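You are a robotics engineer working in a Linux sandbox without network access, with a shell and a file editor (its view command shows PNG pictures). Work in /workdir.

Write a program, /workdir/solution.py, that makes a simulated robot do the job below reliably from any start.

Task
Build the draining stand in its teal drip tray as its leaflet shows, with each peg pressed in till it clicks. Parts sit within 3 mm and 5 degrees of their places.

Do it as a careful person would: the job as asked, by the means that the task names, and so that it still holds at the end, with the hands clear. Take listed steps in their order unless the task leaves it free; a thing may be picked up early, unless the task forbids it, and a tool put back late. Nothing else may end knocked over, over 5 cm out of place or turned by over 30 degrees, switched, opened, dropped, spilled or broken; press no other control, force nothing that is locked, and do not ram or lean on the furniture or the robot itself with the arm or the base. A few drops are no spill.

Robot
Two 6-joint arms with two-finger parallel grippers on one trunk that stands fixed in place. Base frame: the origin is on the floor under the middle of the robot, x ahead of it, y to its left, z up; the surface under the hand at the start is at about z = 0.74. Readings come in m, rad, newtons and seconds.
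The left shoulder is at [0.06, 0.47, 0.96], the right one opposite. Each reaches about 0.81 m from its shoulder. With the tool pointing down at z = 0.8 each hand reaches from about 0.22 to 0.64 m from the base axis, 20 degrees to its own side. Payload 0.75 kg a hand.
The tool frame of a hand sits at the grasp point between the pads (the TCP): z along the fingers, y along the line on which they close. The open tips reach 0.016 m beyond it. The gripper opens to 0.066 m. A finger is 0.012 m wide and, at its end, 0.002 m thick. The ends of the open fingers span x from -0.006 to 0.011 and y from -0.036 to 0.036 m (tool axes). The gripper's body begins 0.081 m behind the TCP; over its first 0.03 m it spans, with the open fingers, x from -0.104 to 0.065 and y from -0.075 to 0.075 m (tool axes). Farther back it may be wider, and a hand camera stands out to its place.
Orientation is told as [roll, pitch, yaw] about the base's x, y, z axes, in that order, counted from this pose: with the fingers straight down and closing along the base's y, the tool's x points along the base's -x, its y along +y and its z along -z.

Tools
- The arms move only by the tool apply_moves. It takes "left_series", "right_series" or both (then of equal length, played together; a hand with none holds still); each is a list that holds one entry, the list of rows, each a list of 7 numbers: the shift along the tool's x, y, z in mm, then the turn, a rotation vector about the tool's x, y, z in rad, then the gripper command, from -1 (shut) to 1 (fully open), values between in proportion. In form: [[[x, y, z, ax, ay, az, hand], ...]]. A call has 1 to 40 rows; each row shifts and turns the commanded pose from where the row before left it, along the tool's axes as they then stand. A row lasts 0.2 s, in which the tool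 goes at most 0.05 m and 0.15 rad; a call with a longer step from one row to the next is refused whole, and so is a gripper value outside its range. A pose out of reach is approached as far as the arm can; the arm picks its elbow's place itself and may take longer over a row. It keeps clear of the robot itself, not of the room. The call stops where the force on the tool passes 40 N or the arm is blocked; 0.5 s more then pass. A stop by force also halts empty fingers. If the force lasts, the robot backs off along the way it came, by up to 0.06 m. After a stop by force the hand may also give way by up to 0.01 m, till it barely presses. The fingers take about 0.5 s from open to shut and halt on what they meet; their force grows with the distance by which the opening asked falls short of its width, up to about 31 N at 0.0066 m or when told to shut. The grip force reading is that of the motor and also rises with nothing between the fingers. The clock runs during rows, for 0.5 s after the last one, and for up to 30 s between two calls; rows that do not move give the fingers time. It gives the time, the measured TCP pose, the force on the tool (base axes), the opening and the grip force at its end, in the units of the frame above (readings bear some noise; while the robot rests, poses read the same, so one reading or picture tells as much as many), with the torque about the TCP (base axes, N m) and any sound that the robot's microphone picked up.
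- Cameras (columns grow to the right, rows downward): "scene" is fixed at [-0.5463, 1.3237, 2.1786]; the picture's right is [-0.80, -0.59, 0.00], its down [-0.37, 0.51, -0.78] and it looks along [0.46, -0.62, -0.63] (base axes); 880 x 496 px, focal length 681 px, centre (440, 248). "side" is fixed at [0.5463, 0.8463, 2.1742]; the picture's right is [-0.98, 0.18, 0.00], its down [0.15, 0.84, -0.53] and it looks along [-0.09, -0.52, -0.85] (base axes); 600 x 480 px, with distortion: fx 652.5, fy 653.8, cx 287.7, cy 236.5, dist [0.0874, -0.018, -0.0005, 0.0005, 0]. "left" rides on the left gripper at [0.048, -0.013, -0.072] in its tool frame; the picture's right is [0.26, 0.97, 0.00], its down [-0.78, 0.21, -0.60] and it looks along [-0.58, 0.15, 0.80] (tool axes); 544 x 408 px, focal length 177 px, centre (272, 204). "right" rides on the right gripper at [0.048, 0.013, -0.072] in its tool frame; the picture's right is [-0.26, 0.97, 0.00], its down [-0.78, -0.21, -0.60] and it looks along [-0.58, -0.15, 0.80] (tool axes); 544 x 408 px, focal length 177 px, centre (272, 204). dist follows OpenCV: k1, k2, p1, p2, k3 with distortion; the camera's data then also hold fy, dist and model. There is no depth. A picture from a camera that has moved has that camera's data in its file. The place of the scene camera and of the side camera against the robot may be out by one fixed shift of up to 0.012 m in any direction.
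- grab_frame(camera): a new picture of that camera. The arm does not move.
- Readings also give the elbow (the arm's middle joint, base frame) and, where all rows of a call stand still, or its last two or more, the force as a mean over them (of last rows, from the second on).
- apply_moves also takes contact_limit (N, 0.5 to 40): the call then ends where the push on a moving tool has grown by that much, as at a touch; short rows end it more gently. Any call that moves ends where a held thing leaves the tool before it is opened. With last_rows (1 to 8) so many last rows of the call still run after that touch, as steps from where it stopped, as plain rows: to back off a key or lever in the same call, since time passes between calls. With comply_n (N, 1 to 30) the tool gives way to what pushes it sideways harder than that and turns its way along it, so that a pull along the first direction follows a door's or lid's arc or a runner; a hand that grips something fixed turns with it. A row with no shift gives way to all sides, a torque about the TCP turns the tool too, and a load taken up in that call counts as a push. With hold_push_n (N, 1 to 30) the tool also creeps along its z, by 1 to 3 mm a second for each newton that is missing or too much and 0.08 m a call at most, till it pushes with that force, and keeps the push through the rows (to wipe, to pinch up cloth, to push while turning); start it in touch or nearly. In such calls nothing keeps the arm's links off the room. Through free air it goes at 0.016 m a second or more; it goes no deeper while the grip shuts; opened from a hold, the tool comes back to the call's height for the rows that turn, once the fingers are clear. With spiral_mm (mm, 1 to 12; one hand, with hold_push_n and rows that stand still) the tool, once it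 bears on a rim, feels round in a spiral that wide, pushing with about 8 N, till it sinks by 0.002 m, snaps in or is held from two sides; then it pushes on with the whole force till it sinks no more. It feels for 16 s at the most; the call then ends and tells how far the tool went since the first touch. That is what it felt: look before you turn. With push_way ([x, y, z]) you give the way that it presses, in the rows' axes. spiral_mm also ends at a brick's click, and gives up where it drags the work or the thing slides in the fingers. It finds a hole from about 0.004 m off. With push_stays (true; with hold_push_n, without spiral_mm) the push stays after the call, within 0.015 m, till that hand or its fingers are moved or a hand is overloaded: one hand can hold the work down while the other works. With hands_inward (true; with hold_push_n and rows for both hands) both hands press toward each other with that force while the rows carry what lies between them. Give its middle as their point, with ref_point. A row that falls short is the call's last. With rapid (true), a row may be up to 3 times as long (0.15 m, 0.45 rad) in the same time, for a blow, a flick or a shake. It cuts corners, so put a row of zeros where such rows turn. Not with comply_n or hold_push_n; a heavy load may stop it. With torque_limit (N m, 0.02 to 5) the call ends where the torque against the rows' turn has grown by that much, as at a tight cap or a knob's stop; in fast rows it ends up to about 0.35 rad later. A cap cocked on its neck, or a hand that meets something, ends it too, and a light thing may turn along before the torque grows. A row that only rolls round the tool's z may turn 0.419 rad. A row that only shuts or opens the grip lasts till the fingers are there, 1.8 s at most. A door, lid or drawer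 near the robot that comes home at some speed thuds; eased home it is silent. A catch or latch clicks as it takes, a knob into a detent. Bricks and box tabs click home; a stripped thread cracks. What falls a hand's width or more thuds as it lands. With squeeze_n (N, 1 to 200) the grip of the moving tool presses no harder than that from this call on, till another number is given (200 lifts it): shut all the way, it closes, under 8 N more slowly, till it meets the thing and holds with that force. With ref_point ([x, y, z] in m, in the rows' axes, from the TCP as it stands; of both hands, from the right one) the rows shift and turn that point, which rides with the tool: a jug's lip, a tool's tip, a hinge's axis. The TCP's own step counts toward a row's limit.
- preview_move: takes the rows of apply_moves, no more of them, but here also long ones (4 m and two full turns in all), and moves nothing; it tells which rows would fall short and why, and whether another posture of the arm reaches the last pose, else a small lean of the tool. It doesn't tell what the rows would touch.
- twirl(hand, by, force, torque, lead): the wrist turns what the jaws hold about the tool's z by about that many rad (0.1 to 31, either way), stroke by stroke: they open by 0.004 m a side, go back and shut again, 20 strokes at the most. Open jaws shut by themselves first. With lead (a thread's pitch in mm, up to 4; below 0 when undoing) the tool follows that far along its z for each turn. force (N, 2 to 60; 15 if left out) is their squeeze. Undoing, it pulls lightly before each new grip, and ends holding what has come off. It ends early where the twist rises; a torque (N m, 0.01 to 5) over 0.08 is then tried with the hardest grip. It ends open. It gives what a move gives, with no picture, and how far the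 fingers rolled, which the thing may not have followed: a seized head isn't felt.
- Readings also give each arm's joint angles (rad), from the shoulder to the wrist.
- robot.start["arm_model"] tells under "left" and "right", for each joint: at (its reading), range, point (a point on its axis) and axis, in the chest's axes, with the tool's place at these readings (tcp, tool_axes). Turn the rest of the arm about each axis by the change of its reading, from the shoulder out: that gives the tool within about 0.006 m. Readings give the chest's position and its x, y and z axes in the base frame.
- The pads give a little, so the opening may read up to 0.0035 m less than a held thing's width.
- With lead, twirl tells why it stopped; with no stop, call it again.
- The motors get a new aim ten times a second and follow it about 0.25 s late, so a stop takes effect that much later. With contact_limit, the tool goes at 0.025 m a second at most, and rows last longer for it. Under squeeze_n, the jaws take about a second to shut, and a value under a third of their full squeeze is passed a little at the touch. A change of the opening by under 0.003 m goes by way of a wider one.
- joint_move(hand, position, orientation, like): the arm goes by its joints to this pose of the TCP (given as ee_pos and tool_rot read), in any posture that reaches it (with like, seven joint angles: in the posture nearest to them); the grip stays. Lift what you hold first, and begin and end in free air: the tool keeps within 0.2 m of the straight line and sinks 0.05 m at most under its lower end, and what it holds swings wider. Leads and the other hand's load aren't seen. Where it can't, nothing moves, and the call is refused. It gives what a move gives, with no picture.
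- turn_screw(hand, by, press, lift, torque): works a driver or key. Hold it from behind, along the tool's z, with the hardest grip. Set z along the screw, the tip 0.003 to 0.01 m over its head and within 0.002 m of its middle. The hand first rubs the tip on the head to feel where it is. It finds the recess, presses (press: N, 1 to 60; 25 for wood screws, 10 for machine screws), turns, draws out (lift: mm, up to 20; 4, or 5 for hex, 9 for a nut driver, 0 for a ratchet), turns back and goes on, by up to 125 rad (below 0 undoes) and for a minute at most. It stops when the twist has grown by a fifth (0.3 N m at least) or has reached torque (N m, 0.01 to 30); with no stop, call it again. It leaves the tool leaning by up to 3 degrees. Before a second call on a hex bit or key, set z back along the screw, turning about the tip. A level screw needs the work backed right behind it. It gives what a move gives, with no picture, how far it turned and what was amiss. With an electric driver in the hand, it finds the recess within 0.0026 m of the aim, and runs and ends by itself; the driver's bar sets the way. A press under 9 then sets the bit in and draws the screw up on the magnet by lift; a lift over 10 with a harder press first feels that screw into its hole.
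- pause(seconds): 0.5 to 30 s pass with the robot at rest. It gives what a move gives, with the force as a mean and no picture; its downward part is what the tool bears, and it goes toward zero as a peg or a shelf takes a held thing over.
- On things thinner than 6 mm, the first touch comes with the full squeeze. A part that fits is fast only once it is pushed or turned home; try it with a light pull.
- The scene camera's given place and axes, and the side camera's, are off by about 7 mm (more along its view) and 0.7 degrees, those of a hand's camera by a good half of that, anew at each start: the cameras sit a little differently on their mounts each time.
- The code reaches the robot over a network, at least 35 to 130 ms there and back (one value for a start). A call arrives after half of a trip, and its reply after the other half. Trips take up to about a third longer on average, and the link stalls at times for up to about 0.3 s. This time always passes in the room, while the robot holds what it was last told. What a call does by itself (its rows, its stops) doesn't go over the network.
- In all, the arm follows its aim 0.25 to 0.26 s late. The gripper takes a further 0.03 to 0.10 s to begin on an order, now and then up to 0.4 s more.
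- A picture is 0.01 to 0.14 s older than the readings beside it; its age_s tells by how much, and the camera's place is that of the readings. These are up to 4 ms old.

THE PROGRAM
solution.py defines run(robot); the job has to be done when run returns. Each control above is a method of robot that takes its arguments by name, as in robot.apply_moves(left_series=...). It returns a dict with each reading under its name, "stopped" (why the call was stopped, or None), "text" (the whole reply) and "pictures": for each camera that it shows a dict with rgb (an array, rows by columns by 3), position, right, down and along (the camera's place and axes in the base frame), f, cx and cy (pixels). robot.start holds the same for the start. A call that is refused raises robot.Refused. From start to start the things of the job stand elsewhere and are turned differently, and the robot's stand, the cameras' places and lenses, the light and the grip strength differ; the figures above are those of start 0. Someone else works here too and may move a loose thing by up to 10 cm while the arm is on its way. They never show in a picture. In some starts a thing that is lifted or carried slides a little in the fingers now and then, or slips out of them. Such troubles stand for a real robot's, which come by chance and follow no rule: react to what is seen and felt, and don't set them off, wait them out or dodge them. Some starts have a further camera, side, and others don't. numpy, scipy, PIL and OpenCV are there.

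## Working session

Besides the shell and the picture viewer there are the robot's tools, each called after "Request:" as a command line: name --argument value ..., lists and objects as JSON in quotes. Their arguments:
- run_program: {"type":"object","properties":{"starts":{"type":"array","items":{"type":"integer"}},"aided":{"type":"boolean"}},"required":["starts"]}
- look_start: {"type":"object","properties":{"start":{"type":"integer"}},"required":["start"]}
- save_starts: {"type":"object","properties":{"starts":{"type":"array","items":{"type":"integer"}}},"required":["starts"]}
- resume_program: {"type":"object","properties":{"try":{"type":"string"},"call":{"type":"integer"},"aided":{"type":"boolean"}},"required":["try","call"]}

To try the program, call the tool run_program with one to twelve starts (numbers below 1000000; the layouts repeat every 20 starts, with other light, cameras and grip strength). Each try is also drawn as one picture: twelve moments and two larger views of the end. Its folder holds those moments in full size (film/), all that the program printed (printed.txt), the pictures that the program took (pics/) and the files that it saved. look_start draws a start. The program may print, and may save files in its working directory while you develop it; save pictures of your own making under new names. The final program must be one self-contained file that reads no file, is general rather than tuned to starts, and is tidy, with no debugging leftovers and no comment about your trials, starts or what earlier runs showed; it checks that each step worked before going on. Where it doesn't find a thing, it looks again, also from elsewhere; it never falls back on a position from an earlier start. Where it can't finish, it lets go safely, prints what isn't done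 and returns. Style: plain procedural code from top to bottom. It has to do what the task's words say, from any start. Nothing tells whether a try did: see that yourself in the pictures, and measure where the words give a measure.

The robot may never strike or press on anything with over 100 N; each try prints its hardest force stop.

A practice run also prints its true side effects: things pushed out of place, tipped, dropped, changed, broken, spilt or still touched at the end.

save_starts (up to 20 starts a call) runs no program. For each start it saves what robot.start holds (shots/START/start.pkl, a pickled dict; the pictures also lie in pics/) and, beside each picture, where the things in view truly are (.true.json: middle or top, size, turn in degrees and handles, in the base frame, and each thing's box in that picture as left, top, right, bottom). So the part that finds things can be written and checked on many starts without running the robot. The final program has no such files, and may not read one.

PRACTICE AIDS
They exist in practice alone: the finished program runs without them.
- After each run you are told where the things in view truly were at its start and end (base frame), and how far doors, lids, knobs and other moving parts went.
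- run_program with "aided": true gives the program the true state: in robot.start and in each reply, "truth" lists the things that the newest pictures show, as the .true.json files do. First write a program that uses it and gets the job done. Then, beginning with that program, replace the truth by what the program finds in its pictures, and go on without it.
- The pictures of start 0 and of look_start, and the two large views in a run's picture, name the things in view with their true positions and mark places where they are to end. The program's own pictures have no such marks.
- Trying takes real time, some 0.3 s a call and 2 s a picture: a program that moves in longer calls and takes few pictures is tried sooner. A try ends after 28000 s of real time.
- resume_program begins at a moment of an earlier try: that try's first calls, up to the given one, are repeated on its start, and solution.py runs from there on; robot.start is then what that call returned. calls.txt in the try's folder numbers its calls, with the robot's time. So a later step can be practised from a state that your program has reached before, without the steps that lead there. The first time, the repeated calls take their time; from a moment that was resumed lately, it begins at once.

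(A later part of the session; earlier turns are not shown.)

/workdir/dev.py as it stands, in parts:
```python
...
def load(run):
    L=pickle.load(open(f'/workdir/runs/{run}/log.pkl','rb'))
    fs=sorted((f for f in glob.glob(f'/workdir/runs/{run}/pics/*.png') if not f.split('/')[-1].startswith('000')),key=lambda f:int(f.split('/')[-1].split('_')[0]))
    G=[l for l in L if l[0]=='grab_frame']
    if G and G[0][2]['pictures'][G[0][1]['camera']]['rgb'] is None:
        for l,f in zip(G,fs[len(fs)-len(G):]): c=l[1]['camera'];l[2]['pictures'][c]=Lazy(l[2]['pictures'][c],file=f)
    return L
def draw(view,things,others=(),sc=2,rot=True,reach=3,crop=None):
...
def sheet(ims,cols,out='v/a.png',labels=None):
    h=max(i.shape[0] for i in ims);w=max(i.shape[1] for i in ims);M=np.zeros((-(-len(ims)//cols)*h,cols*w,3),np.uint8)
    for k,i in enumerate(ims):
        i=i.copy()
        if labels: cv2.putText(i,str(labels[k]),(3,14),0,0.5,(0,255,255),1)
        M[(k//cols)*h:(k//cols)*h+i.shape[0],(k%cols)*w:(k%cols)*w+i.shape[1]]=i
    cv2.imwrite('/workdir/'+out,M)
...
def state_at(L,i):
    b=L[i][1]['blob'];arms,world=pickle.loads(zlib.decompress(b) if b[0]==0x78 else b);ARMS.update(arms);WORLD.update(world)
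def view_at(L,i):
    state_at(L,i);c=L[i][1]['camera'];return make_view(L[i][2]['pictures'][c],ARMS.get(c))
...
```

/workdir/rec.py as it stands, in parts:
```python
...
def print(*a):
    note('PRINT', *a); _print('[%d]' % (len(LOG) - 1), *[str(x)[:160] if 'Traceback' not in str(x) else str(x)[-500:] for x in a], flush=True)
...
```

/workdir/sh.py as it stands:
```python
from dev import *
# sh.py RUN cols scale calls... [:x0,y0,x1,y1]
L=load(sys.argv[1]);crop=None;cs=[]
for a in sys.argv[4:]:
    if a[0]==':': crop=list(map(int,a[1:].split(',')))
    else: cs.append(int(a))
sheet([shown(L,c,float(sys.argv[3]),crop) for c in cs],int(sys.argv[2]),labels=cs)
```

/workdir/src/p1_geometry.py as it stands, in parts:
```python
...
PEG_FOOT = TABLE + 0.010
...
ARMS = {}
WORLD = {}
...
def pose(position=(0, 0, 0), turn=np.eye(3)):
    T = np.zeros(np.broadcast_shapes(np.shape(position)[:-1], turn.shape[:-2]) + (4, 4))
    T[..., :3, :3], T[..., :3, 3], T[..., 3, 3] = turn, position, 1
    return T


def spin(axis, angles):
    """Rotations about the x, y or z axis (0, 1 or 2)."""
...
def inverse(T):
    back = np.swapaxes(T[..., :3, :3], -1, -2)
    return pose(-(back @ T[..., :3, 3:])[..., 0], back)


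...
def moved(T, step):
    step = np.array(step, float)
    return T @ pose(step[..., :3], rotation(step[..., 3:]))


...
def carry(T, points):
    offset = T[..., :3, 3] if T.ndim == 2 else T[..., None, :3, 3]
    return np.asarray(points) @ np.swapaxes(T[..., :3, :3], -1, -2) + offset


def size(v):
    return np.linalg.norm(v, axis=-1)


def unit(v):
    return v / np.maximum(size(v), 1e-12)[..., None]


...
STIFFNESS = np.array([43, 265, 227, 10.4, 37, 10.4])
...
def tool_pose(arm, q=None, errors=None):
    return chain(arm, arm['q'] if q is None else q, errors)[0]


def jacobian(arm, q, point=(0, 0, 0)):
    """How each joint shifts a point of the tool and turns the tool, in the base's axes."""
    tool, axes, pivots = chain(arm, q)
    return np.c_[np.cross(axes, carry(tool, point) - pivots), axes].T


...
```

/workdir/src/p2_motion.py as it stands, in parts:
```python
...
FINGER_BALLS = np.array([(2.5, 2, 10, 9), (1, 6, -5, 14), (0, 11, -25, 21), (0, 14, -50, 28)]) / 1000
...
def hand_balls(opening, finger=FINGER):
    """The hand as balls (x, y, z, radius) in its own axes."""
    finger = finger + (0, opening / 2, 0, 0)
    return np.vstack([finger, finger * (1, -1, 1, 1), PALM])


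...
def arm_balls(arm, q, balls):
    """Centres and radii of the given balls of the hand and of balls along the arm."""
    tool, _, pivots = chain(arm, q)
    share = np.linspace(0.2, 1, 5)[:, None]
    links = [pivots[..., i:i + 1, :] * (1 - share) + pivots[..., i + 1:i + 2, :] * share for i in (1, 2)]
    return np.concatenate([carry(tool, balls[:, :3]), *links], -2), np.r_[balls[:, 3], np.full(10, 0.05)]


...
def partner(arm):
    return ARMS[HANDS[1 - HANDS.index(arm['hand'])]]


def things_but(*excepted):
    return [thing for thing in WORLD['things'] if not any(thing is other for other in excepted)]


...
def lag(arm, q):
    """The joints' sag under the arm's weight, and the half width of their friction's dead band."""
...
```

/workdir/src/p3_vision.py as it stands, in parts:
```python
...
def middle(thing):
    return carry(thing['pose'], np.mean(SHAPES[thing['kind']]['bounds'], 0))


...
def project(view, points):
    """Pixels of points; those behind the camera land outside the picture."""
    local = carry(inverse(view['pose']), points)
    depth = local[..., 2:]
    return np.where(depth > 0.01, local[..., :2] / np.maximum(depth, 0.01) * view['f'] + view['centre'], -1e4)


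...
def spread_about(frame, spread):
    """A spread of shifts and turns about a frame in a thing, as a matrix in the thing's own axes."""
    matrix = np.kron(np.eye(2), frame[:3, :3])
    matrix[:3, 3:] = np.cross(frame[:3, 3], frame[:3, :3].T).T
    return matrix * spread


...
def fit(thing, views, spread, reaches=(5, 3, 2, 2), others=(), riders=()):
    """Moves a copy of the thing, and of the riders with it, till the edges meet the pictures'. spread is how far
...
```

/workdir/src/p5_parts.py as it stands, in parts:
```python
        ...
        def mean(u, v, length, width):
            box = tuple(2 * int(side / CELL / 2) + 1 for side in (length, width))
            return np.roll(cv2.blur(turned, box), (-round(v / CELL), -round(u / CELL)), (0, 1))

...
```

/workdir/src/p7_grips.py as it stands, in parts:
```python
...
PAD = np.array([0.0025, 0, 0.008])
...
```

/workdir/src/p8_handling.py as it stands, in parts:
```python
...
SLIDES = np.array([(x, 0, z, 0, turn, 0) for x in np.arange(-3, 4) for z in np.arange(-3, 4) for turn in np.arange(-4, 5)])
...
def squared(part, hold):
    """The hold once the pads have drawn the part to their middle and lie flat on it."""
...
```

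```bash
cd /workdir && tail -3 runs/041_start0/printed.txt | cut -c1-200; grep -l spiral runs/*/calls.txt | tr '\n' ' '; cat > t36.py <<'EOF'
from dev import *
L=load(sys.argv[1])
np.set_printoptions(precision=1)
for a,b in zip(*[iter(map(int,sys.argv[2:]))]*2):
  q0=None
  for i in range(a,b):
    n,k,r=L[i]
    if n!='apply_moves': continue
    h='left' if 'left_series' in k else 'right'
    state_at(L,i);arm=ARMS[h];q0=arm['q'].copy()
    pt=arm['hold'][:3,3] if arm['load'] else np.array([0,0,0.016]);p0=carry(tool_pose(arm),pt)
    state_at(L,i+1);arm=ARMS[h];q=arm['q'];sag,band=lag(arm,q)
    d=carry(tool_pose(arm),pt)-p0;R=spin(2,q[0]).T
    J=jacobian(arm,q,pt)[:3]
    print(i,len(k[h+'_series'][0]),'dq',(q-q0)*1000,'aim-q-sag',(arm['aim']-q-sag)*1000,'perN',-J[2]/STIFFNESS*1000,'d(r,t,z)',R@d*1000,'F',R@arm['force'])
  print('band',band*1000,'q',q)
EOF
python3 t36.py 041_start0 308 314 336 341 349 355 376 383 509 514 661 667
```

```text
[1293] Setback: the short peg cannot be brought to its place
[1300] Not done: short peg, short peg, short peg
[1303] cpu 428 wall 5366 calls 1304 pictures 368
308 14 dq [ 2.3  0.4  8.8 -3.8 -9.2  3.2] aim-q-sag [ 1.8 15.2  2.7  4.3  3.7 -3.2] perN [-0.   2.4  1.7 -0.1  2.2  0. ] d(r,t,z) [-0.3  0.5 -2.9] F [-2.4 -0.1  1.8]
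309 14 dq [-0.4  0.1  2.8  2.  -6.7 -7.6] aim-q-sag [ 2.2 17.   6.3  3.5  4.6  2.2] perN [-0.   2.4  1.7 -0.2  2.2  0. ] d(r,t,z) [ 1.1  0.  -0.6] F [5.5 0.4 4.4]
310 5 dq [ 0.2 -0.1  1.1 -2.   6.6 -0.6] aim-q-sag [-0.2 30.8 10.6  0.9  9.   0.9] perN [-0.   2.4  1.7 -0.1  2.2  0. ] d(r,t,z) [-2.4 -0.5 -0.9] F [7.  0.4 9.6]
312 5 dq [-0.3  0.4  4.6 -2.1 11.7 -0.4] aim-q-sag [ 0.3 37.5 12.1  1.  10.1  0.8] perN [-0.   2.4  1.6 -0.1  2.   0. ] d(r,t,z) [-5.3 -0.8 -2.9] F [ 2.1 -0.6 10.6]
313 3 dq [ 0.4 -0.7  3.7 -0.3 -1.   1.1] aim-q-sag [-0.4  0.7 -3.7  0.3  1.  -1.1] perN [-0.   2.4  1.6 -0.   2.   0. ] d(r,t,z) [-0.8  0.2 -0.8] F [-1.   0.9 -2.1]
band [ 4.5 13.7  8.8  2.9  2.1  4.7] q [ 0.8 -0.5  0.7  0.   1.1 -0.1]
336 14 dq [ 0.1  2.2  1.2  2.4 -4.2 -0.9] aim-q-sag [-1.  20.   2.6  1.3 -4.3 -5. ] perN [-0.   2.2  1.6 -0.7  1.8  0. ] d(r,t,z) [ 0.4  0.6 -1.4] F [-4.5  1.   2.1]
337 14 dq [ -1.    1.    4.1   0.2 -14.3  -6.8] aim-q-sag [-0.  22.7  2.7  0.7  1.7  1. ] perN [-0.   2.2  1.6 -0.7  1.9  0.1] d(r,t,z) [ 2.5 -0.9 -1. ] F [1.  0.1 4.9]
338 5 dq [ 0.9 -0.2  5.9 -6.   9.7  2.4] aim-q-sag [-0.9 28.7  5.   1.1  3.7 -2.1] perN [-0.   2.2  1.5 -0.6  1.8  0.1] d(r,t,z) [-5.2 -0.8 -2.7] F [-1.2  0.7  5.4]
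340 5 dq [ 0.6  1.6  2.7 -6.6 11.6  4.5] aim-q-sag [-0.6 33.4 12.9  0.5  7.2 -3.9] perN [-0.   2.2  1.5 -0.5  1.8  0.1] d(r,t,z) [-4.9 -1.1 -2.7] F [-0.2  0.1 10.3]
band [ 4.4 13.3  9.2  3.6  2.1  5.1] q [ 0.7 -0.7  1.1  0.1  0.9 -0.3]
349 8 dq [ -1.    0.1  42.2   7.1 -39.1  -3.5] aim-q-sag [-0.6  0.1  1.7 -2.1 -3.5 -0.8] perN [-0.   2.2  1.6  0.8  2.  -0. ] d(r,t,z) [ -2.7   0.9 -12.8] F [ 1.1  0.2 -0.4]
350 14 dq [ -0.2   0.6  18.7  -6.4 -14.4  -1.7] aim-q-sag [-0.4 14.2 -1.1 -0.4  1.   1.7] perN [-0.   2.2  1.6  0.9  1.9 -0. ] d(r,t,z) [-2.  -1.2 -6.1] F [1.7 0.6 3.3]
351 14 dq [ -0.1  -0.4   3.9  -1.7 -19.    0.9] aim-q-sag [-0.4 17.   1.1  0.3  4.4  3.3] perN [-0.   2.2  1.6  0.9  2.  -0. ] d(r,t,z) [ 2.8 -0.2  0.2] F [ 5.  -0.2  5.6]
352 14 dq [  0.1  -0.9   4.4  -0.7 -10.2   0.5] aim-q-sag [-0.5 20.3  2.7  1.   7.4  4.9] perN [-0.   2.2  1.6  0.9  2.1  0. ] d(r,t,z) [ 0.9 -0.  -0.4] F [8.3 1.3 5.7]
353 5 dq [-0.1 -2.6  4.7  1.1 10.4 -0.6] aim-q-sag [ 0.1 32.4  8.1  5.4  4.4  0.6] perN [-0.   2.2  1.6  0.9  2.  -0. ] d(r,t,z) [-3.2  0.1 -1. ] F [2.  0.1 8.5]
354 5 dq [ 0.1  0.7  8.6 -0.1 -8.9  0.4] aim-q-sag [ 0.  38.   3.1  7.5 13.6  0.4] perN [-0.   2.2  1.6  0.9  2.   0. ] d(r,t,z) [-0.5  0.1 -2.9] F [ 4.2 -0.  11.3]
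band [ 4.8 12.4  9.4  3.2  2.6  5. ] q [ 0.7 -0.8  1.  -0.   1.   0.1]
376 14 dq [-0.7  1.1  1.5  1.7 -5.3  6.6] aim-q-sag [-0.8 16.   8.1  8.1  0.8 -6. ] perN [-0.   2.   1.4  2.6  1.4  0. ] d(r,t,z) [ 0.6  0.3 -0.8] F [ 1.7 -0.3  4.5]
377 14 dq [ -2.8   1.1   1.5   8.6  -1.3 -15. ] aim-q-sag [ 2.  19.9  9.3  1.3 -1.4  6.1] perN [-0.   2.   1.4  2.5  1.4  0. ] d(r,t,z) [-0.9  0.  -1.2] F [ 0.1 -0.1  4.8]
378 5 dq [ 0.2  0.2  2.4 11.4  9.7 -0.2] aim-q-sag [-0.2 24.9  7.4  6.   0.1  0.3] perN [-0.   1.9  1.4  2.3  1.3  0. ] d(r,t,z) [-3.7  2.  -1.6] F [-0.4  0.1  7.2]
380 5 dq [-2.   0.9  0.4 10.3  5.6 -0.4] aim-q-sag [ 2.  30.  13.4 13.6  7.9  0.6] perN [-0.   1.9  1.4  2.2  1.3  0. ] d(r,t,z) [-2.   0.8 -1.1] F [ 0.6 -0.9  8.4]
381 5 dq [ 0.2  2.9 -1.4  0.2  2.9  1.7] aim-q-sag [-0.9 32.5 17.7 14.5  4.7 -0.9] perN [-0.   1.9  1.4  2.2  1.3  0. ] d(r,t,z) [-0.7  0.1 -1.2] F [ 1.2  0.1 11. ]
382 5 dq [0.9 6.4 0.5 2.4 2.4 1.9] aim-q-sag [-3.4 31.5 20.1 14.9  1.9 -2.5] perN [-0.   1.9  1.3  2.2  1.2  0. ] d(r,t,z) [-2.   0.9 -3.6] F [-1.6  0.3 11. ]
band [ 5.  11.5  9.2  3.2  3.1  3.6] q [ 0.8 -0.8  1.4 -0.2  0.8  0.5]
509 14 dq [-1.1  1.8  1.   6.4 -6.8 -5.3] aim-q-sag [  1.5  17.2  12.9   0.9 -12.   -1.7] perN [-0.   2.2  1.4 -5.   1.   0. ] d(r,t,z) [ 1.3  0.4 -0.8] F [ 1.6 -0.2  4. ]
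510 14 dq [  1.6   1.    5.8   3.9 -13.3  -2.6] aim-q-sag [-0.1 20.4  9.9 -0.7 -3.6 -2.3] perN [-0.   2.2  1.4 -5.   1.   0. ] d(r,t,z) [ 1.2  1.2 -1.8] F [ 1.3 -0.2  6.3]
511 5 dq [  4.1   1.3  -0.2 -23.4   4.6  -0.9] aim-q-sag [ -4.1  27.9  10.3 -11.7   2.6   1.1] perN [-0.   2.2  1.4 -4.6  1.   0.1] d(r,t,z) [-2.  -2.7 -2. ] F [1.8 0.1 6.1]
513 5 dq [  2.2   0.2  -0.2 -32.9  10.8  -0.9] aim-q-sag [ -2.3  35.4  14.6 -14.2  -0.2   1.3] perN [-0.   2.2  1.4 -4.1  1.   0.1] d(r,t,z) [-3.5 -5.7 -2. ] F [0.8 1.  9.9]
band [ 6.  13.9  8.   4.6  0.4  4.2] q [ 0.8 -0.6  1.   0.3  1.  -1.1]
661 14 dq [ 0.9  2.5  1.4 -0.9 -0.3  3. ] aim-q-sag [-0.3 18.9  1.9  2.3  3.8  0.2] perN [-0.   2.3  1.6 -4.5  2.   0.1] d(r,t,z) [-1.   0.4 -2. ] F [-3.4 -0.   2.7]
662 14 dq [-1.9  2.7  1.7  4.6 -4.4 -4.5] aim-q-sag [ 1.6 20.8  2.4  1.2  1.5  0.4] perN [-0.   2.3  1.6 -4.5  2.   0.1] d(r,t,z) [ 0.2 -0.7 -1.7] F [-8.4 -0.   2.6]
663 5 dq [  1.7   3.6  -1.2 -16.5   5.9  -3.9] aim-q-sag [ -1.7  27.7  12.3 -15.3   7.9   4.3] perN [-0.   2.3  1.6 -4.3  1.9  0.1] d(r,t,z) [-2.  -1.8 -3. ] F [0.6 1.1 7. ]
665 5 dq [  2.5  -0.1   1.2 -26.5   8.5  -1.5] aim-q-sag [ -2.5  38.3  14.8 -18.   11.6   2.3] perN [-0.   2.3  1.6 -4.1  2.   0.1] d(r,t,z) [-3.2 -2.9 -2.2] F [ 2.  -0.3 11.7]
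666 5 dq [ 2.3  0.1  0.7 -2.3 -1.2  1.1] aim-q-sag [ 7.5 44.4 17.2 -9.8 13.9  2.2] perN [-0.   2.3  1.6 -4.   2.   0.1] d(r,t,z) [-0.1  0.9 -0.3] F [ 0.9 -1.4 13.9]
band [ 5.2 15.4  7.9  3.3  1.5  4.7] q [ 0.8 -0.6  1.1  0.4  0.7 -0.9]
```

```bash
cd /workdir && cat > t37.py <<'EOF'
from dev import *
# replay of the peg's pose chain with other priors
def note(*a): pass
L=load('041_start0')
print([t for t in L[280][2]['truth'] if 'long' in t['name']][0])
EP=[(264,273,300+12),(316,325,340),(356,365,380),(386,394,418),(478,487,513),(641,649,665),(730,738,753),(776,785,803),(875,884,899)]
V={}
def vw(i):
    if i not in V: V[i]=view_at(L,i)
    state_at(L,i);v=V[i];v['arm']=ARMS[L[i][1]['camera']];return v
def see_load2(arm,view,load,hold,others,sp,pen):
    tool=tool_pose(arm,view['q'])
    axis=unit(hold[:3,2]*(1,0,1))
    at=pose(PAD,np.array([np.cross((0,1,0),axis),(0,1,0),axis]).T)
    pads,fits=tool@at,[]
    for far, enough in ((0, 0.75), (1, 0.6), (2, 0.55), (3, 0.5), (4, 0.4)):
        for step in SLIDES[np.abs(SLIDES*(pen,1,1,1,1,1)).sum(1) == far] * (0.004, 0, 0.004, 0, 0.07, 0):
            guess = dict(load, pose=moved(pads, step) @ inverse(at) @ hold)
            found = fit(guess, [view], spread_about(inverse(guess['pose']) @ pads, sp), (4, 2, 2), others)
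            fits.append((found['met'] * min(1, found['marks'] / 15) - 0.03 * far, found))
        rating, found = max(fits, key=lambda each: each[0])
        if rating > enough: return inverse(tool)@found['pose'],found,far
    return hold,found,9
def chain_test(mode,sz,sp,verbose=False):
    E=[]
    for a,c,b in EP:
        state_at(L,c+1);arm=[x for x in ARMS.values() if x['load']]
        if not arm: print('no load',a);continue
        hand=arm[0]['hand'];num=arm[0]['load']['number'];tool=tool_pose(arm[0])
        pv=[i for i in range(a,c) if L[i][0]=='grab_frame'][-3:]
        state_at(L,pv[0]);part=dict([t for t in WORLD['things'] if t.get('number')==num][0])
        others=[t for t in WORLD['things'] if t.get('number')!=num]
        z0=part['pose'][2,3]
        if z0<0.76: part['pose'][2,3]=PEG_FOOT
        else: part['pose'][2,3]=0.7705
        z0=part['pose'][2,3]
        for n in range(3):
            vs=[vw(i) for i in (pv[:n+1] if mode=='joint' else pv[n:n+1])]
            part['pose']=pose((*part['pose'][:2,3],z0))
            f=fit(part,vs,(0.006,0.006,sz,0.003,0.003,0.001),(6,4,2,2),others);part['pose']=f['pose']
        hold=squared(part,inverse(tool)@part['pose']);part['sunk']=False
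        if verbose: print('ep',a,hand,'z',(part['pose'][2,3]-z0)*1000)
        for i in range(c,b):
            if L[i][0]!='grab_frame': continue
            v=vw(i);arm=ARMS[hand]
            if not arm['load']: continue
            hold,f,far=see_load2(arm,v,part,hold,things_but(arm['load']),sp,3)
            state_at(L,i+1);r=L[i][2]
            t=min([t for t in r['truth'] if 'peg' in t['name']],key=lambda t:size(t['centre']-middle(f)))
            tr=[t for t in r['truth'] if 'tray' in t['name']]
            if size(middle(f)[:2]-middle(WORLD['tray'])[:2])>0.15: continue
            g=(middle(WORLD['tray'])-tr[0]['centre'])*1000*(1,1,0)
            e=(middle(f)-t['centre'])*1000-g;ray=unit(middle(f)-v['pose'][:3,3])
            E.append((e@ray,size(e-ray*(e@ray)),e[2],np.degrees(np.arccos(f['pose'][2,2]))-t['tilt']))
            if verbose: print('  ',i,'far',far,'met %.2f'%f['met'],np.round(e,1),'along %.1f'%E[-1][0],'tilt %.0f/%d'%(np.degrees(np.arccos(f['pose'][2,2])),t['tilt']))
    E=np.array(E);print(mode,sz,sp,'mean',E.mean(0),'rms',np.sqrt((E**2).mean(0)),'max',np.abs(E).max(0))
if __name__=='__main__':
  for mode,sz in (('single',0.003),('single',0.0002),('joint',0.0002),('joint',0.001)):
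    chain_test(mode,sz,(0.0001,0.0007,0.0015,0.004,0.03,0.006),mode=='joint' and sz==0.001)
EOF
time python3 t37.py
```

```text
{'name': 'long peg', 'centre': [0.497, -0.1, 0.861], 'size': [0.013, 0.013, 0.137], 'yaw': -18.0, 'tilt': 0, 'foot_top_z': [0.792, 0.929]}
single 0.003 (0.0001, 0.0007, 0.0015, 0.004, 0.03, 0.006) mean [ 0.49  1.19 -0.79 -0.35] rms [0.75 1.37 1.17 2.  ] max [1.56 3.09 2.91 7.21]
single 0.0002 (0.0001, 0.0007, 0.0015, 0.004, 0.03, 0.006) mean [-0.19  1.34 -0.44 -0.31] rms [0.69 1.51 0.88 1.92] max [1.94 3.22 2.1  6.37]
joint 0.0002 (0.0001, 0.0007, 0.0015, 0.004, 0.03, 0.006) mean [-0.21  1.27 -0.49 -0.26] rms [0.58 1.47 0.74 1.78] max [1.3  3.22 2.19 6.46]
ep 264 right z -0.2734301419174967
   278 far 0 met 0.98 [-1.1 -0.3 -0.5] along -0.3 tilt 2/1
   280 far 0 met 0.91 [-1.2 -0.4 -0.7] along -0.2 tilt 0/0
   291 far 0 met 0.97 [-0.5 -0.8  0.2] along -0.7 tilt 2/0
   297 far 0 met 0.98 [-1.3 -1.3 -0.4] along -0.8 tilt 2/2
   299 far 0 met 0.96 [ 0.5 -1.  -0.1] along -0.1 tilt 4/4
   301 far 0 met 0.96 [ 0.2 -0.7 -0.2] along 0.0 tilt 2/1
   311 far 0 met 0.94 [ 0.5 -0.8 -0.5] along 0.4 tilt 3/3
ep 316 right z -0.39462252602395775
   329 far 0 met 0.91 [ 0.4 -0.3 -0.3] along 0.3 tilt 1/1
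   331 far 0 met 0.89 [-0.5 -0.5 -0.6] along -0.0 tilt 1/1
   339 far 0 met 0.82 [-1.3 -1.1 -0.8] along -0.5 tilt 0/3
ep 356 right z 0.07741438987707294
   369 far 1 met 0.92 [-0.7  0.  -0.7] along 0.0 tilt 1/1
   371 far 0 met 0.99 [-1.   0.1 -0.5] along -0.3 tilt 1/2
   379 far 0 met 0.97 [-1.3  0.2 -0.2] along -0.6 tilt 0/1
ep 386 right z -0.4011487104527145
   400 far 1 met 0.86 [-1.6 -0.5 -0.3] along -0.8 tilt 2/1
   402 far 0 met 0.93 [-0.9 -0.4 -0.9] along 0.1 tilt 1/1
   408 far 0 met 0.97 [-2.4 -0.  -2. ] along -0.2 tilt 2/5
   411 far 0 met 0.95 [-1.7 -0.1 -1.4] along -0.2 tilt 1/6
   417 far 1 met 0.75 [-1.1  0.1 -2.6] along 1.1 tilt 5/12
ep 478 right z 0.03225108443338787
   492 far 0 met 0.91 [-0.7 -0.1 -0.2] along 0.0 tilt 0/1
   494 far 0 met 0.90 [ 0.1  0.5 -0. ] along 0.4 tilt 0/1
   501 far 0 met 1.00 [-0.6 -0.7 -0.8] along 0.0 tilt 3/1
   504 far 0 met 0.89 [ 0.1 -0.2 -0.8] along 0.4 tilt 1/2
   512 far 0 met 0.94 [ 0.   0.  -0.6] along 0.5 tilt 1/3
ep 641 right z 0.11325060934885833
   655 far 0 met 0.89 [0.6 0.4 0.3] along 0.3 tilt 1/0
   657 far 0 met 0.90 [ 0. -0. -0.] along -0.0 tilt 2/0
   664 far 0 met 0.93 [-0.3 -0.3 -0.6] along 0.1 tilt 4/5
ep 730 right z -0.17052311706755585
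   743 far 0 met 0.84 [ 0.2 -0.7 -1.1] along 0.5 tilt 1/1
   745 far 0 met 0.84 [-0.2 -1.9 -0.9] along -0.5 tilt 1/1
   752 far 0 met 0.96 [-0.1 -2.8 -1.6] along -0.5 tilt 4/3
ep 776 left z 0.5804118006955683
   787 far 1 met 0.84 [-0.8 -0.8 -0.4] along 0.2 tilt 2/1
   789 far 0 met 0.84 [-0.9  0.7 -0.8] along -0.2 tilt 1/1
   791 far 0 met 0.75 [-1.1  0.3 -0.7] along -0.1 tilt 1/2
   802 far 0 met 0.95 [-1.1  0.1  0.2] along -0.7 tilt 1/0
ep 875 right z -0.27132321885048327
   889 far 1 met 0.75 [ 0.2 -0.4  0.9] along -0.9 tilt 2/0
   891 far 0 met 0.81 [ 0.5 -0.1  0.3] along -0.2 tilt 1/0
   898 far 1 met 0.73 [ 0.8 -0.5  0.8] along -0.7 tilt 2/1
joint 0.001 (0.0001, 0.0007, 0.0015, 0.004, 0.03, 0.006) mean [-0.12  1.2  -0.51 -0.31] rms [0.46 1.39 0.85 1.85] max [1.11 3.19 2.56 6.81]
real	0m14.360s
user	0m13.986s
sys	0m0.521s
```

```bash
cd /workdir && python3 sh.py 041_start0 3 3.2 402 408 411 417 745 752 :200,130,360,330
```

```text
(no output)
```

View /workdir/v/a.png

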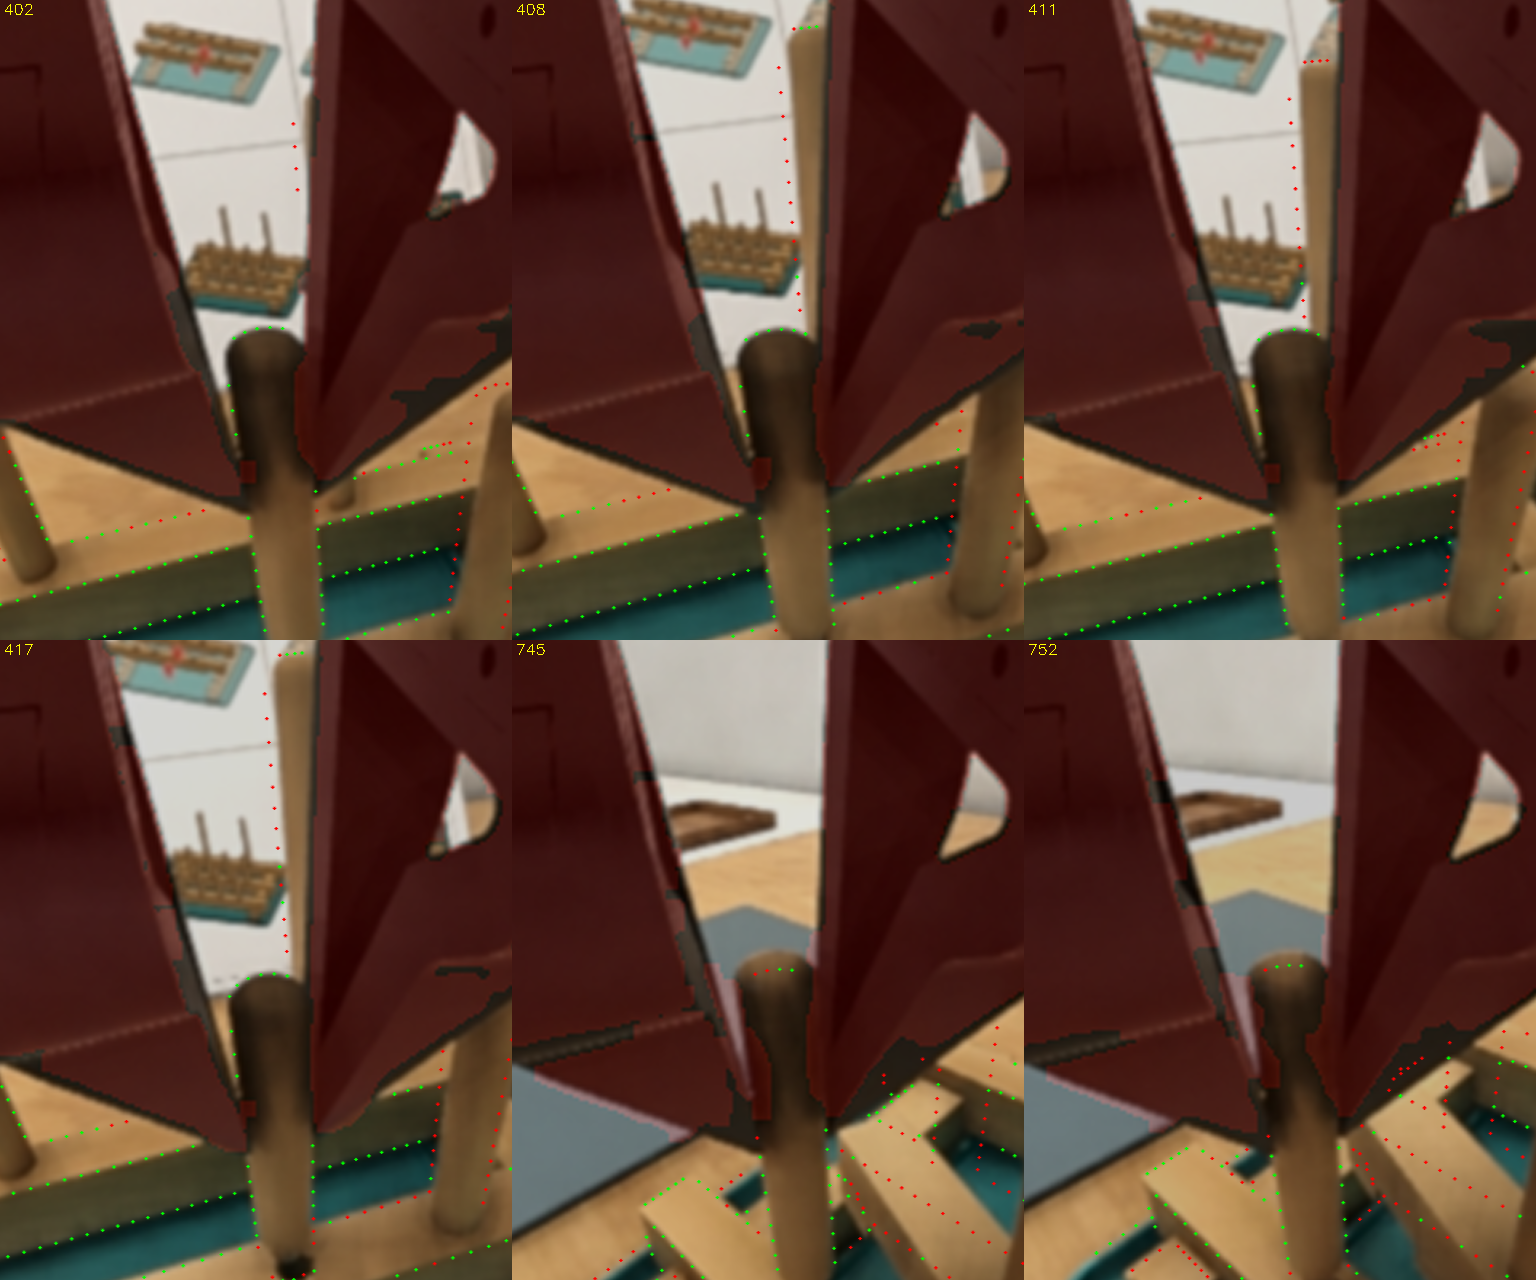

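```bash
cd /workdir && cat > t38.py <<'EOF'
from t37 import *
import t37
for pz in (0.008,0.002,0.014):
  t37.PAD[2]=pz
  for ax,pi in ((0.0015,0.1),(0.0003,0.1),(0.0003,0.03),(0.0001,0.1)):
    print(pz,end=' ');chain_test('joint',0.001,(0.0001,0.0007,ax,0.004,pi,0.006),pz==0.008 and ax==0.0003 and pi==0.1)
EOF
time python3 t38.py
```

```text
{'name': 'long peg', 'centre': [0.497, -0.1, 0.861], 'size': [0.013, 0.013, 0.137], 'yaw': -18.0, 'tilt': 0, 'foot_top_z': [0.792, 0.929]}
0.008 joint 0.001 (0.0001, 0.0007, 0.0015, 0.004, 0.1, 0.006) mean [-0.09  1.22 -0.48  0.04] rms [0.51 1.43 0.84 1.87] max [1.07 3.21 2.52 6.64]
0.008 ep 264 right z -0.2734301419174967
   278 far 0 met 0.98 [-1.1 -0.3 -0.5] along -0.3 tilt 2/1
   280 far 0 met 0.89 [-1.2 -0.4 -0.6] along -0.2 tilt 0/0
   291 far 0 met 0.94 [-0.7 -0.8  0.1] along -0.7 tilt 2/0
   297 far 0 met 0.98 [-1.3 -1.3 -0.7] along -0.5 tilt 2/2
   299 far 0 met 0.96 [ 0.5 -1.  -0.2] along -0.0 tilt 4/4
   301 far 0 met 0.98 [ 0.2 -0.7 -0.3] along 0.0 tilt 2/1
   311 far 0 met 0.92 [ 0.6 -0.8 -0.6] along 0.5 tilt 3/3
ep 316 right z -0.39462252602395775
   329 far 0 met 0.93 [ 0.4 -0.3 -0.3] along 0.3 tilt 1/1
   331 far 0 met 0.89 [-0.6 -0.6 -0.5] along -0.1 tilt 1/1
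   339 far 0 met 0.80 [-1.3 -1.  -0.7] along -0.5 tilt 0/3
ep 356 right z 0.07741438987707294
   369 far 1 met 0.79 [-2.2 -0.2  0.7] along -2.0 tilt 5/1
   371 far 1 met 0.88 [-1.2  0.1  0.1] along -0.9 tilt 2/2
   379 far 0 met 1.00 [-1.4  0.2 -0. ] along -0.9 tilt 0/1
ep 386 right z -0.4011487104527145
   400 far 1 met 0.76 [-2.  -0.5  1.4] along -2.4 tilt 3/1
   402 far 0 met 0.80 [-1.2 -0.3  0.8] along -1.4 tilt 2/1
   408 far 0 met 0.80 [-2.9  0.  -0.1] along -1.9 tilt 3/5
   411 far 1 met 0.79 [-3.3  0.1  4.4] along -5.4 tilt 4/6
   417 far 3 met 0.77 [-2.  -0.2  7.4] along -6.5 tilt 3/12
ep 478 right z 0.03225108443338787
   492 far 0 met 0.87 [-0.7 -0.1 -0.1] along -0.0 tilt 0/1
   494 far 0 met 0.90 [0.  0.7 0. ] along 0.5 tilt 0/1
   501 far 0 met 1.00 [-0.6 -0.8 -0.8] along -0.0 tilt 3/1
   504 far 0 met 0.95 [ 0.1  0.2 -0.7] along 0.6 tilt 2/2
   512 far 0 met 0.94 [ 0.   0.7 -0.4] along 0.8 tilt 3/3
ep 641 right z 0.11325060934885833
   655 far 0 met 0.93 [0.6 0.4 0.3] along 0.3 tilt 1/0
   657 far 0 met 0.89 [ 0.  -0.1  0. ] along -0.0 tilt 2/0
   664 far 0 met 0.96 [-0.3 -0.3 -0.7] along 0.2 tilt 4/5
ep 730 right z -0.17052311706755585
   743 far 0 met 0.81 [ 0.2 -0.8 -0.9] along 0.3 tilt 1/1
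   745 far 0 met 0.84 [-0.3 -2.  -0.8] along -0.7 tilt 1/1
   752 far 0 met 0.92 [-0.2 -2.9 -1.4] along -0.7 tilt 4/3
ep 776 left z 0.5804118006955683
   787 far 1 met 0.84 [-0.7 -0.9 -0.3] along 0.2 tilt 2/1
   789 far 0 met 0.84 [-0.8  0.7 -0.8] along -0.1 tilt 0/1
   791 far 0 met 0.76 [-1.1  0.3 -0.7] along -0.2 tilt 1/2
   802 far 0 met 0.95 [-1.2  0.3  0.1] along -0.8 tilt 2/0
ep 875 right z -0.27132321885048327
   889 far 0 met 0.77 [ 0.3 -0.4  1.2] along -1.1 tilt 2/0
   891 far 0 met 0.82 [ 0.5 -0.1  0.4] along -0.2 tilt 1/0
   898 far 1 met 0.74 [ 0.8 -0.5  0.7] along -0.6 tilt 2/1
joint 0.001 (0.0001, 0.0007, 0.0003, 0.004, 0.1, 0.006) mean [-0.68  1.15  0.16  0.05] rms [1.62 1.38 1.57 1.98] max [6.53 4.07 7.43 8.82]
0.008 joint 0.001 (0.0001, 0.0007, 0.0003, 0.004, 0.03, 0.006) mean [-0.42  1.09 -0.19 -0.22] rms [0.82 1.23 0.65 2.07] max [2.38 3.13 1.44 8.24]
0.008 joint 0.001 (0.0001, 0.0007, 0.0001, 0.004, 0.1, 0.006) mean [-0.27  1.38 -0.4  -0.02] rms [1.78 1.79 2.14 1.99] max [5.64 6.11 8.18 6.36]
0.002 joint 0.001 (0.0001, 0.0007, 0.0015, 0.004, 0.1, 0.006) mean [-0.12  1.37 -0.57  0.07] rms [0.73 1.6  0.93 2.05] max [2.19 3.28 2.84 7.05]
0.002 joint 0.001 (0.0001, 0.0007, 0.0003, 0.004, 0.1, 0.006) mean [ 0.23  1.49 -0.91 -0.04] rms [1.46 1.9  2.01 1.9 ] max [5.25 5.63 7.66 7.51]
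0.002 joint 0.001 (0.0001, 0.0007, 0.0003, 0.004, 0.03, 0.006) mean [ 0.1   1.44 -0.81 -0.2 ] rms [1.17 1.79 1.69 2.02] max [5.   4.84 6.94 7.48]
0.002 joint 0.001 (0.0001, 0.0007, 0.0001, 0.004, 0.1, 0.006) mean [-0.61  1.43  0.24  0.09] rms [2.48 1.78 2.7  2.45] max [8.75 4.24 8.9  9.04]
0.014 joint 0.001 (0.0001, 0.0007, 0.0015, 0.004, 0.1, 0.006) mean [-0.16  1.25 -0.46  0.21] rms [0.49 1.46 0.86 1.86] max [1.24 3.11 2.07 6.22]
0.014 joint 0.001 (0.0001, 0.0007, 0.0003, 0.004, 0.1, 0.006) mean [-0.11  1.24 -0.52  0.08] rms [0.68 1.51 1.13 1.8 ] max [2.56 3.98 3.09 6.08]
0.014 joint 0.001 (0.0001, 0.0007, 0.0003, 0.004, 0.03, 0.006) mean [-0.39  1.05 -0.19 -0.22] rms [0.8  1.16 0.7  1.92] max [2.55 2.34 1.8  6.09]
0.014 joint 0.001 (0.0001, 0.0007, 0.0001, 0.004, 0.1, 0.006) mean [-0.83  1.32  0.43  0.05] rms [2.41 1.71 2.6  2.25] max [8.07 4.76 9.1  7.43]
real	0m48.823s
user	0m48.673s
sys	0m0.392s
```

```bash
cd /workdir && cat > t39.py <<'EOF'
from dev import *
L=load('041_start0');ims=[];lab=[]
for i in map(int,sys.argv[1:]):
    v=view_at(L,i);state_at(L,i+1);arm=ARMS[L[i][1]['camera']];ld=arm['load']
    c=project(v,ld['pose'][:3,3]);crop=[int(c[0])-25,int(c[1])-35,int(c[0])+25,int(c[1])+25]
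    t=min([t for t in L[i][2]['truth'] if 'peg' in t['name']],key=lambda t:size(t['centre']-middle(ld)))
    ims.append(draw(v,[ld],WORLD['things'],5,crop=crop));lab.append('%d h%.0f t%d'%(i,t['foot_top_z'][0]*1000-770.5,t['tilt']))
sheet(ims,6,labels=lab)
EOF
python3 t39.py 280 291 311 339 371 379 402 408 411 417 474 494 501 512 664 745 752 898
```

```text
(no output)
```

View /workdir/v/a.png

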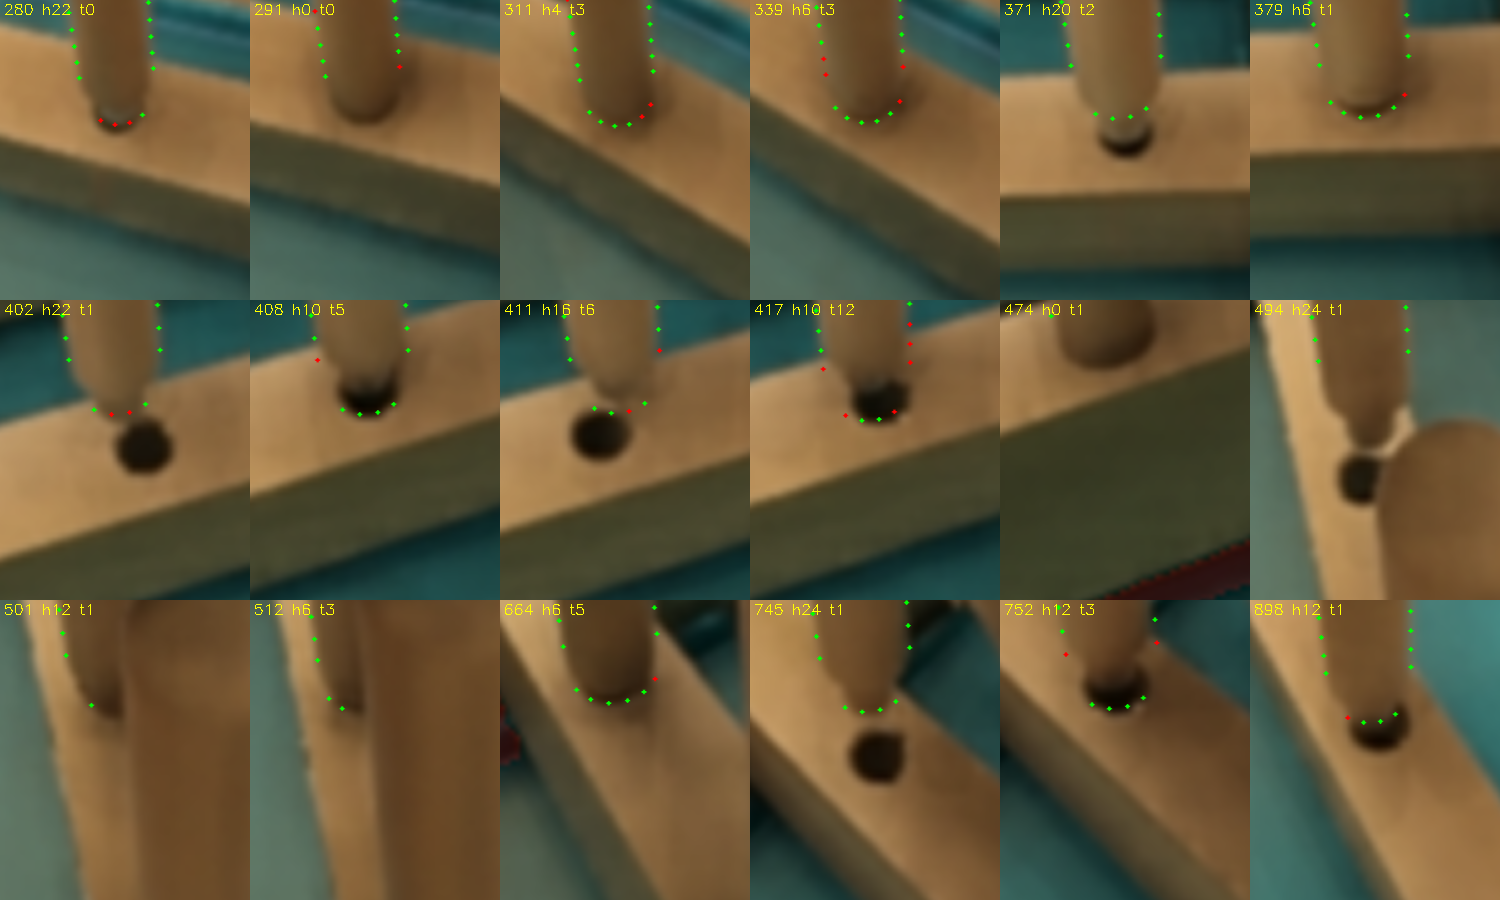

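```bash
cd /workdir && cat > t40.py <<'EOF'
from dev import *
L=load('041_start0')
print([(i,l[0],l[2]['heard']) for i,l in enumerate(L) if 'heard' in l[2]])
print(list(L[280][2].keys()))
for i,(n,k,r) in enumerate(L):
    if n=='apply_moves' and (r['stopped'] or any('reach' in x for x in r)):
        h='left' if 'left_series' in k else 'right'
        state_at(L,i);arm=ARMS[h];o=partner(arm);q0=arm['q'].copy()
        state_at(L,i+1);arm=ARMS[h];o=partner(arm)
        own=arm_balls(arm,arm['q'][None],hand_balls(arm['opening'],FINGER_BALLS));oth=arm_balls(o,o['q'],hand_balls(o['opening'],FINGER_BALLS))
        D=size(own[0][0][:,None]-oth[0])-own[1][:,None]-oth[1];a,b=np.unravel_index(D.argmin(),D.shape)
        print(i,h,len(k[h+'_series'][0]),r['stopped'],[(x,r[x]) for x in r if 'reach' in x],'gap %.0f'%(D.min()*1000),a,b,len(own[1]),'tcp dist %.0f'%(size(tool_pose(arm)[:3,3]-tool_pose(o)[:3,3])*1000),'z.z %.2f'%(tool_pose(arm)[:3,2]@tool_pose(o)[:3,2]))
EOF
python3 t40.py | cut -c1-330; grep -E "PLAN|BRING|PRINT" runs/041_start0/notes.txt | awk -F'[][]' '$2>=800' | cut -c1-150 | head -70; grep -E "PLAN|BRING" runs/041_start0/notes.txt | head -14
```

```text
[(313, 'apply_moves', 'snap'), (354, 'apply_moves', 'snap'), (382, 'apply_moves', 'snap'), (473, 'apply_moves', 'snap'), (681, 'apply_moves', 'snap'), (721, 'apply_moves', 'snap'), (870, 'apply_moves', 'snap')]
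['stopped', 'text', 'taken', 'truth', 'pictures']
1271 left 24 None [('left hand out of reach, approached as far as the arm can', 'row 20 (row 20: the arm would meet the other arm; short by 0.007 m and 0.017 rad)')] gap -26 23 15 43 tcp dist 137 z.z 0.94
1273 right 13 None [('right hand out of reach, approached as far as the arm can', 'row 3 (row 3: the arm would meet the other arm; short by 0.004 m and 0.0 rad)')] gap -26 15 23 43 tcp dist 139 z.z 0.93
1275 right 13 None [('right hand out of reach, approached as far as the arm can', 'row 1 (row 1: the arm would meet the other arm; short by 0.016 m and 0.035 rad)')] gap -26 15 23 43 tcp dist 139 z.z 0.93
1277 left 40 None [('left hand out of reach, approached as far as the arm can', 'row 7 (row 7: the arm would meet the other arm; short by 0.002 m and 0.07 rad)')] gap -21 23 15 43 tcp dist 129 z.z 0.94
1279 right 13 None [('right hand out of reach, approached as far as the arm can', 'row 1 (row 1: the arm would meet the other arm; short by 0.026 m and 0.052 rad)')] gap -20 15 23 43 tcp dist 129 z.z 0.94
1281 right 13 None [('right hand out of reach, approached as far as the arm can', 'row 1 (row 1: the arm would meet the other arm; short by 0.018 m and 0.035 rad)')] gap -20 15 23 43 tcp dist 129 z.z 0.94
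1283 left 40 None [('left hand out of reach, approached as far as the arm can', 'row 4 (row 4: the arm would meet the other arm; short by 0.001 m and 0.105 rad)')] gap -21 23 8 43 tcp dist 129 z.z 0.94
1285 right 13 None [('right hand out of reach, approached as far as the arm can', 'row 1 (row 1: the arm would meet the other arm; short by 0.007 m and 0.017 rad)')] gap -19 15 30 43 tcp dist 129 z.z 0.94
1287 right 13 None [('right hand out of reach, approached as far as the arm can', 'row 1 (row 1: the arm would meet the other arm; short by 0.019 m and 0.052 rad)')] gap -21 15 30 43 tcp dist 129 z.z 0.94
1289 left 11 None [('left hand out of reach, approached as far as the arm can', 'row 3 (row 3: the arm would meet the other arm; short by 0.004 m and 0.07 rad)')] gap -20 30 15 43 tcp dist 127 z.z 0.95
1291 right 13 None [('right hand out of reach, approached as far as the arm can', 'row 1 (row 1: the arm would meet the other arm; short by 0.011 m and 0.017 rad)')] gap -20 15 30 43 tcp dist 125 z.z 0.95
1293 right 13 None [('right hand out of reach, approached as far as the arm can', 'row 1 (row 1: the arm would meet the other arm; short by 0.017 m and 0.035 rad)')] gap -20 15 30 43 tcp dist 125 z.z 0.96
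[808] BRING 12 left cost 0.23 direct
[828] BRING 14 left cost inf direct
[828] BRING 14 left cost 4.31 handover
[842] BRING 14 right cost 2.68 handover
[857] BRING 14 left cost 0.6 direct
[875] PLAN short peg 5 right cost 0.22 handovers 0
[886] BRING 12 right cost 0.13 direct
[917] BRING 11 right cost 0.39 direct
[939] PRINT Setback: the short peg is not where it was
[961] PLAN short peg 5 right cost 8.59 handovers 1
[973] BRING 11 right cost 1.84 handover
[987] BRING 11 left cost 0.13 direct
[1035] PRINT Setback: the short peg does not go into its place
[1038] BRING 11 left cost 0.38 direct
[1086] PRINT Setback: the short peg does not go into its place
[1089] BRING 11 left cost 0.79 direct
[1143] PRINT Setback: the short peg does not go into its place
[1145] BRING 11 left cost 0.96 direct
[1200] PRINT Setback: the short peg does not go into its place
[1202] BRING 11 left cost 0.58 direct
[1226] PRINT Setback: the tray is not where it was
[1245] BRING 11 left cost 0.44 direct
[1249] PRINT Setback: the tray is not where it was
[1270] BRING 11 left cost 0.83 direct
[1271] PRINT REPLY ['left hand out of reach, approached as far as the arm can: row 20 (row 20: the arm would meet the other arm; short by 0.007 m and 
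[1271] PRINT Setback: the left arm was stopped: left hand out of reach, approached as far as the arm can
[1273] PRINT REPLY ['right hand out of reach, approached as far as the arm can: row 3 (row 3: the arm would meet the other arm; short by 0.004 m and 0
[1273] PRINT Setback: the right arm was stopped: right hand out of reach, approached as far as the arm can
[1275] PRINT REPLY ['right hand out of reach, approached as far as the arm can: row 1 (row 1: the arm would meet the other arm; short by 0.016 m and 0
[1275] PRINT Setback: the right arm was stopped: right hand out of reach, approached as far as the arm can
[1276] BRING 11 left cost 0.32 direct
[1277] PRINT REPLY ['left hand out of reach, approached as far as the arm can: row 7 (row 7: the arm would meet the other arm; short by 0.002 m and 0.
[1277] PRINT Setback: the left arm was stopped: left hand out of reach, approached as far as the arm can
[1279] PRINT REPLY ['right hand out of reach, approached as far as the arm can: row 1 (row 1: the arm would meet the other arm; short by 0.026 m and 0
[1279] PRINT Setback: the right arm was stopped: right hand out of reach, approached as far as the arm can
[1281] PRINT REPLY ['right hand out of reach, approached as far as the arm can: row 1 (row 1: the arm would meet the other arm; short by 0.018 m and 0
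[1281] PRINT Setback: the right arm was stopped: right hand out of reach, approached as far as the arm can
[1282] BRING 11 left cost 0.68 direct
[1283] PRINT REPLY ['left hand out of reach, approached as far as the arm can: row 4 (row 4: the arm would meet the other arm; short by 0.001 m and 0.
[1283] PRINT Setback: the left arm was stopped: left hand out of reach, approached as far as the arm can
[1285] PRINT REPLY ['right hand out of reach, approached as far as the arm can: row 1 (row 1: the arm would meet the other arm; short by 0.007 m and 0
[1285] PRINT Setback: the right arm was stopped: right hand out of reach, approached as far as the arm can
[1287] PRINT REPLY ['right hand out of reach, approached as far as the arm can: row 1 (row 1: the arm would meet the other arm; short by 0.019 m and 0
[1287] PRINT Setback: the right arm was stopped: right hand out of reach, approached as far as the arm can
[1288] BRING 11 left cost 0.38 direct
[1289] PRINT REPLY ['left hand out of reach, approached as far as the arm can: row 3 (row 3: the arm would meet the other arm; short by 0.004 m and 0.
[1289] PRINT Setback: the left arm was stopped: left hand out of reach, approached as far as the arm can
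[1291] PRINT REPLY ['right hand out of reach, approached as far as the arm can: row 1 (row 1: the arm would meet the other arm; short by 0.011 m and 0
[1291] PRINT Setback: the right arm was stopped: right hand out of reach, approached as far as the arm can
[1293] PRINT REPLY ['right hand out of reach, approached as far as the arm can: row 1 (row 1: the arm would meet the other arm; short by 0.017 m and 0
[1293] PRINT Setback: the right arm was stopped: right hand out of reach, approached as far as the arm can
[1293] BRING home left cost inf direct
[1293] BRING home left cost inf direct
[1293] BRING home left cost inf direct
[1293] BRING home left cost inf direct
[1293] PRINT Setback: the short peg cannot be brought to its place
[1300] PRINT Not done: short peg, short peg, short peg
[90] PLAN bearer None left cost 1.04 handovers 0
[100] BRING 0 left cost 0.78 direct
[116] PLAN bearer None left cost 2.99 handovers 1
[126] BRING 1 left cost 1.99 handover
[141] BRING 1 right cost 1.2 direct
[158] PLAN plate rail None left cost 0.9 handovers 0
[169] BRING 2 left cost 0.27 direct
[189] PLAN plate rail None left cost 2.04 handovers 0
[200] BRING 3 left cost 0.86 direct
[220] PLAN cup rail None left cost 2.59 handovers 1
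[231] BRING 4 left cost 2.22 handover
[247] BRING 4 right cost 0.23 direct
[264] PLAN long peg 8 right cost 0.32 handovers 0
[275] BRING 6 right cost 0.14 direct
```

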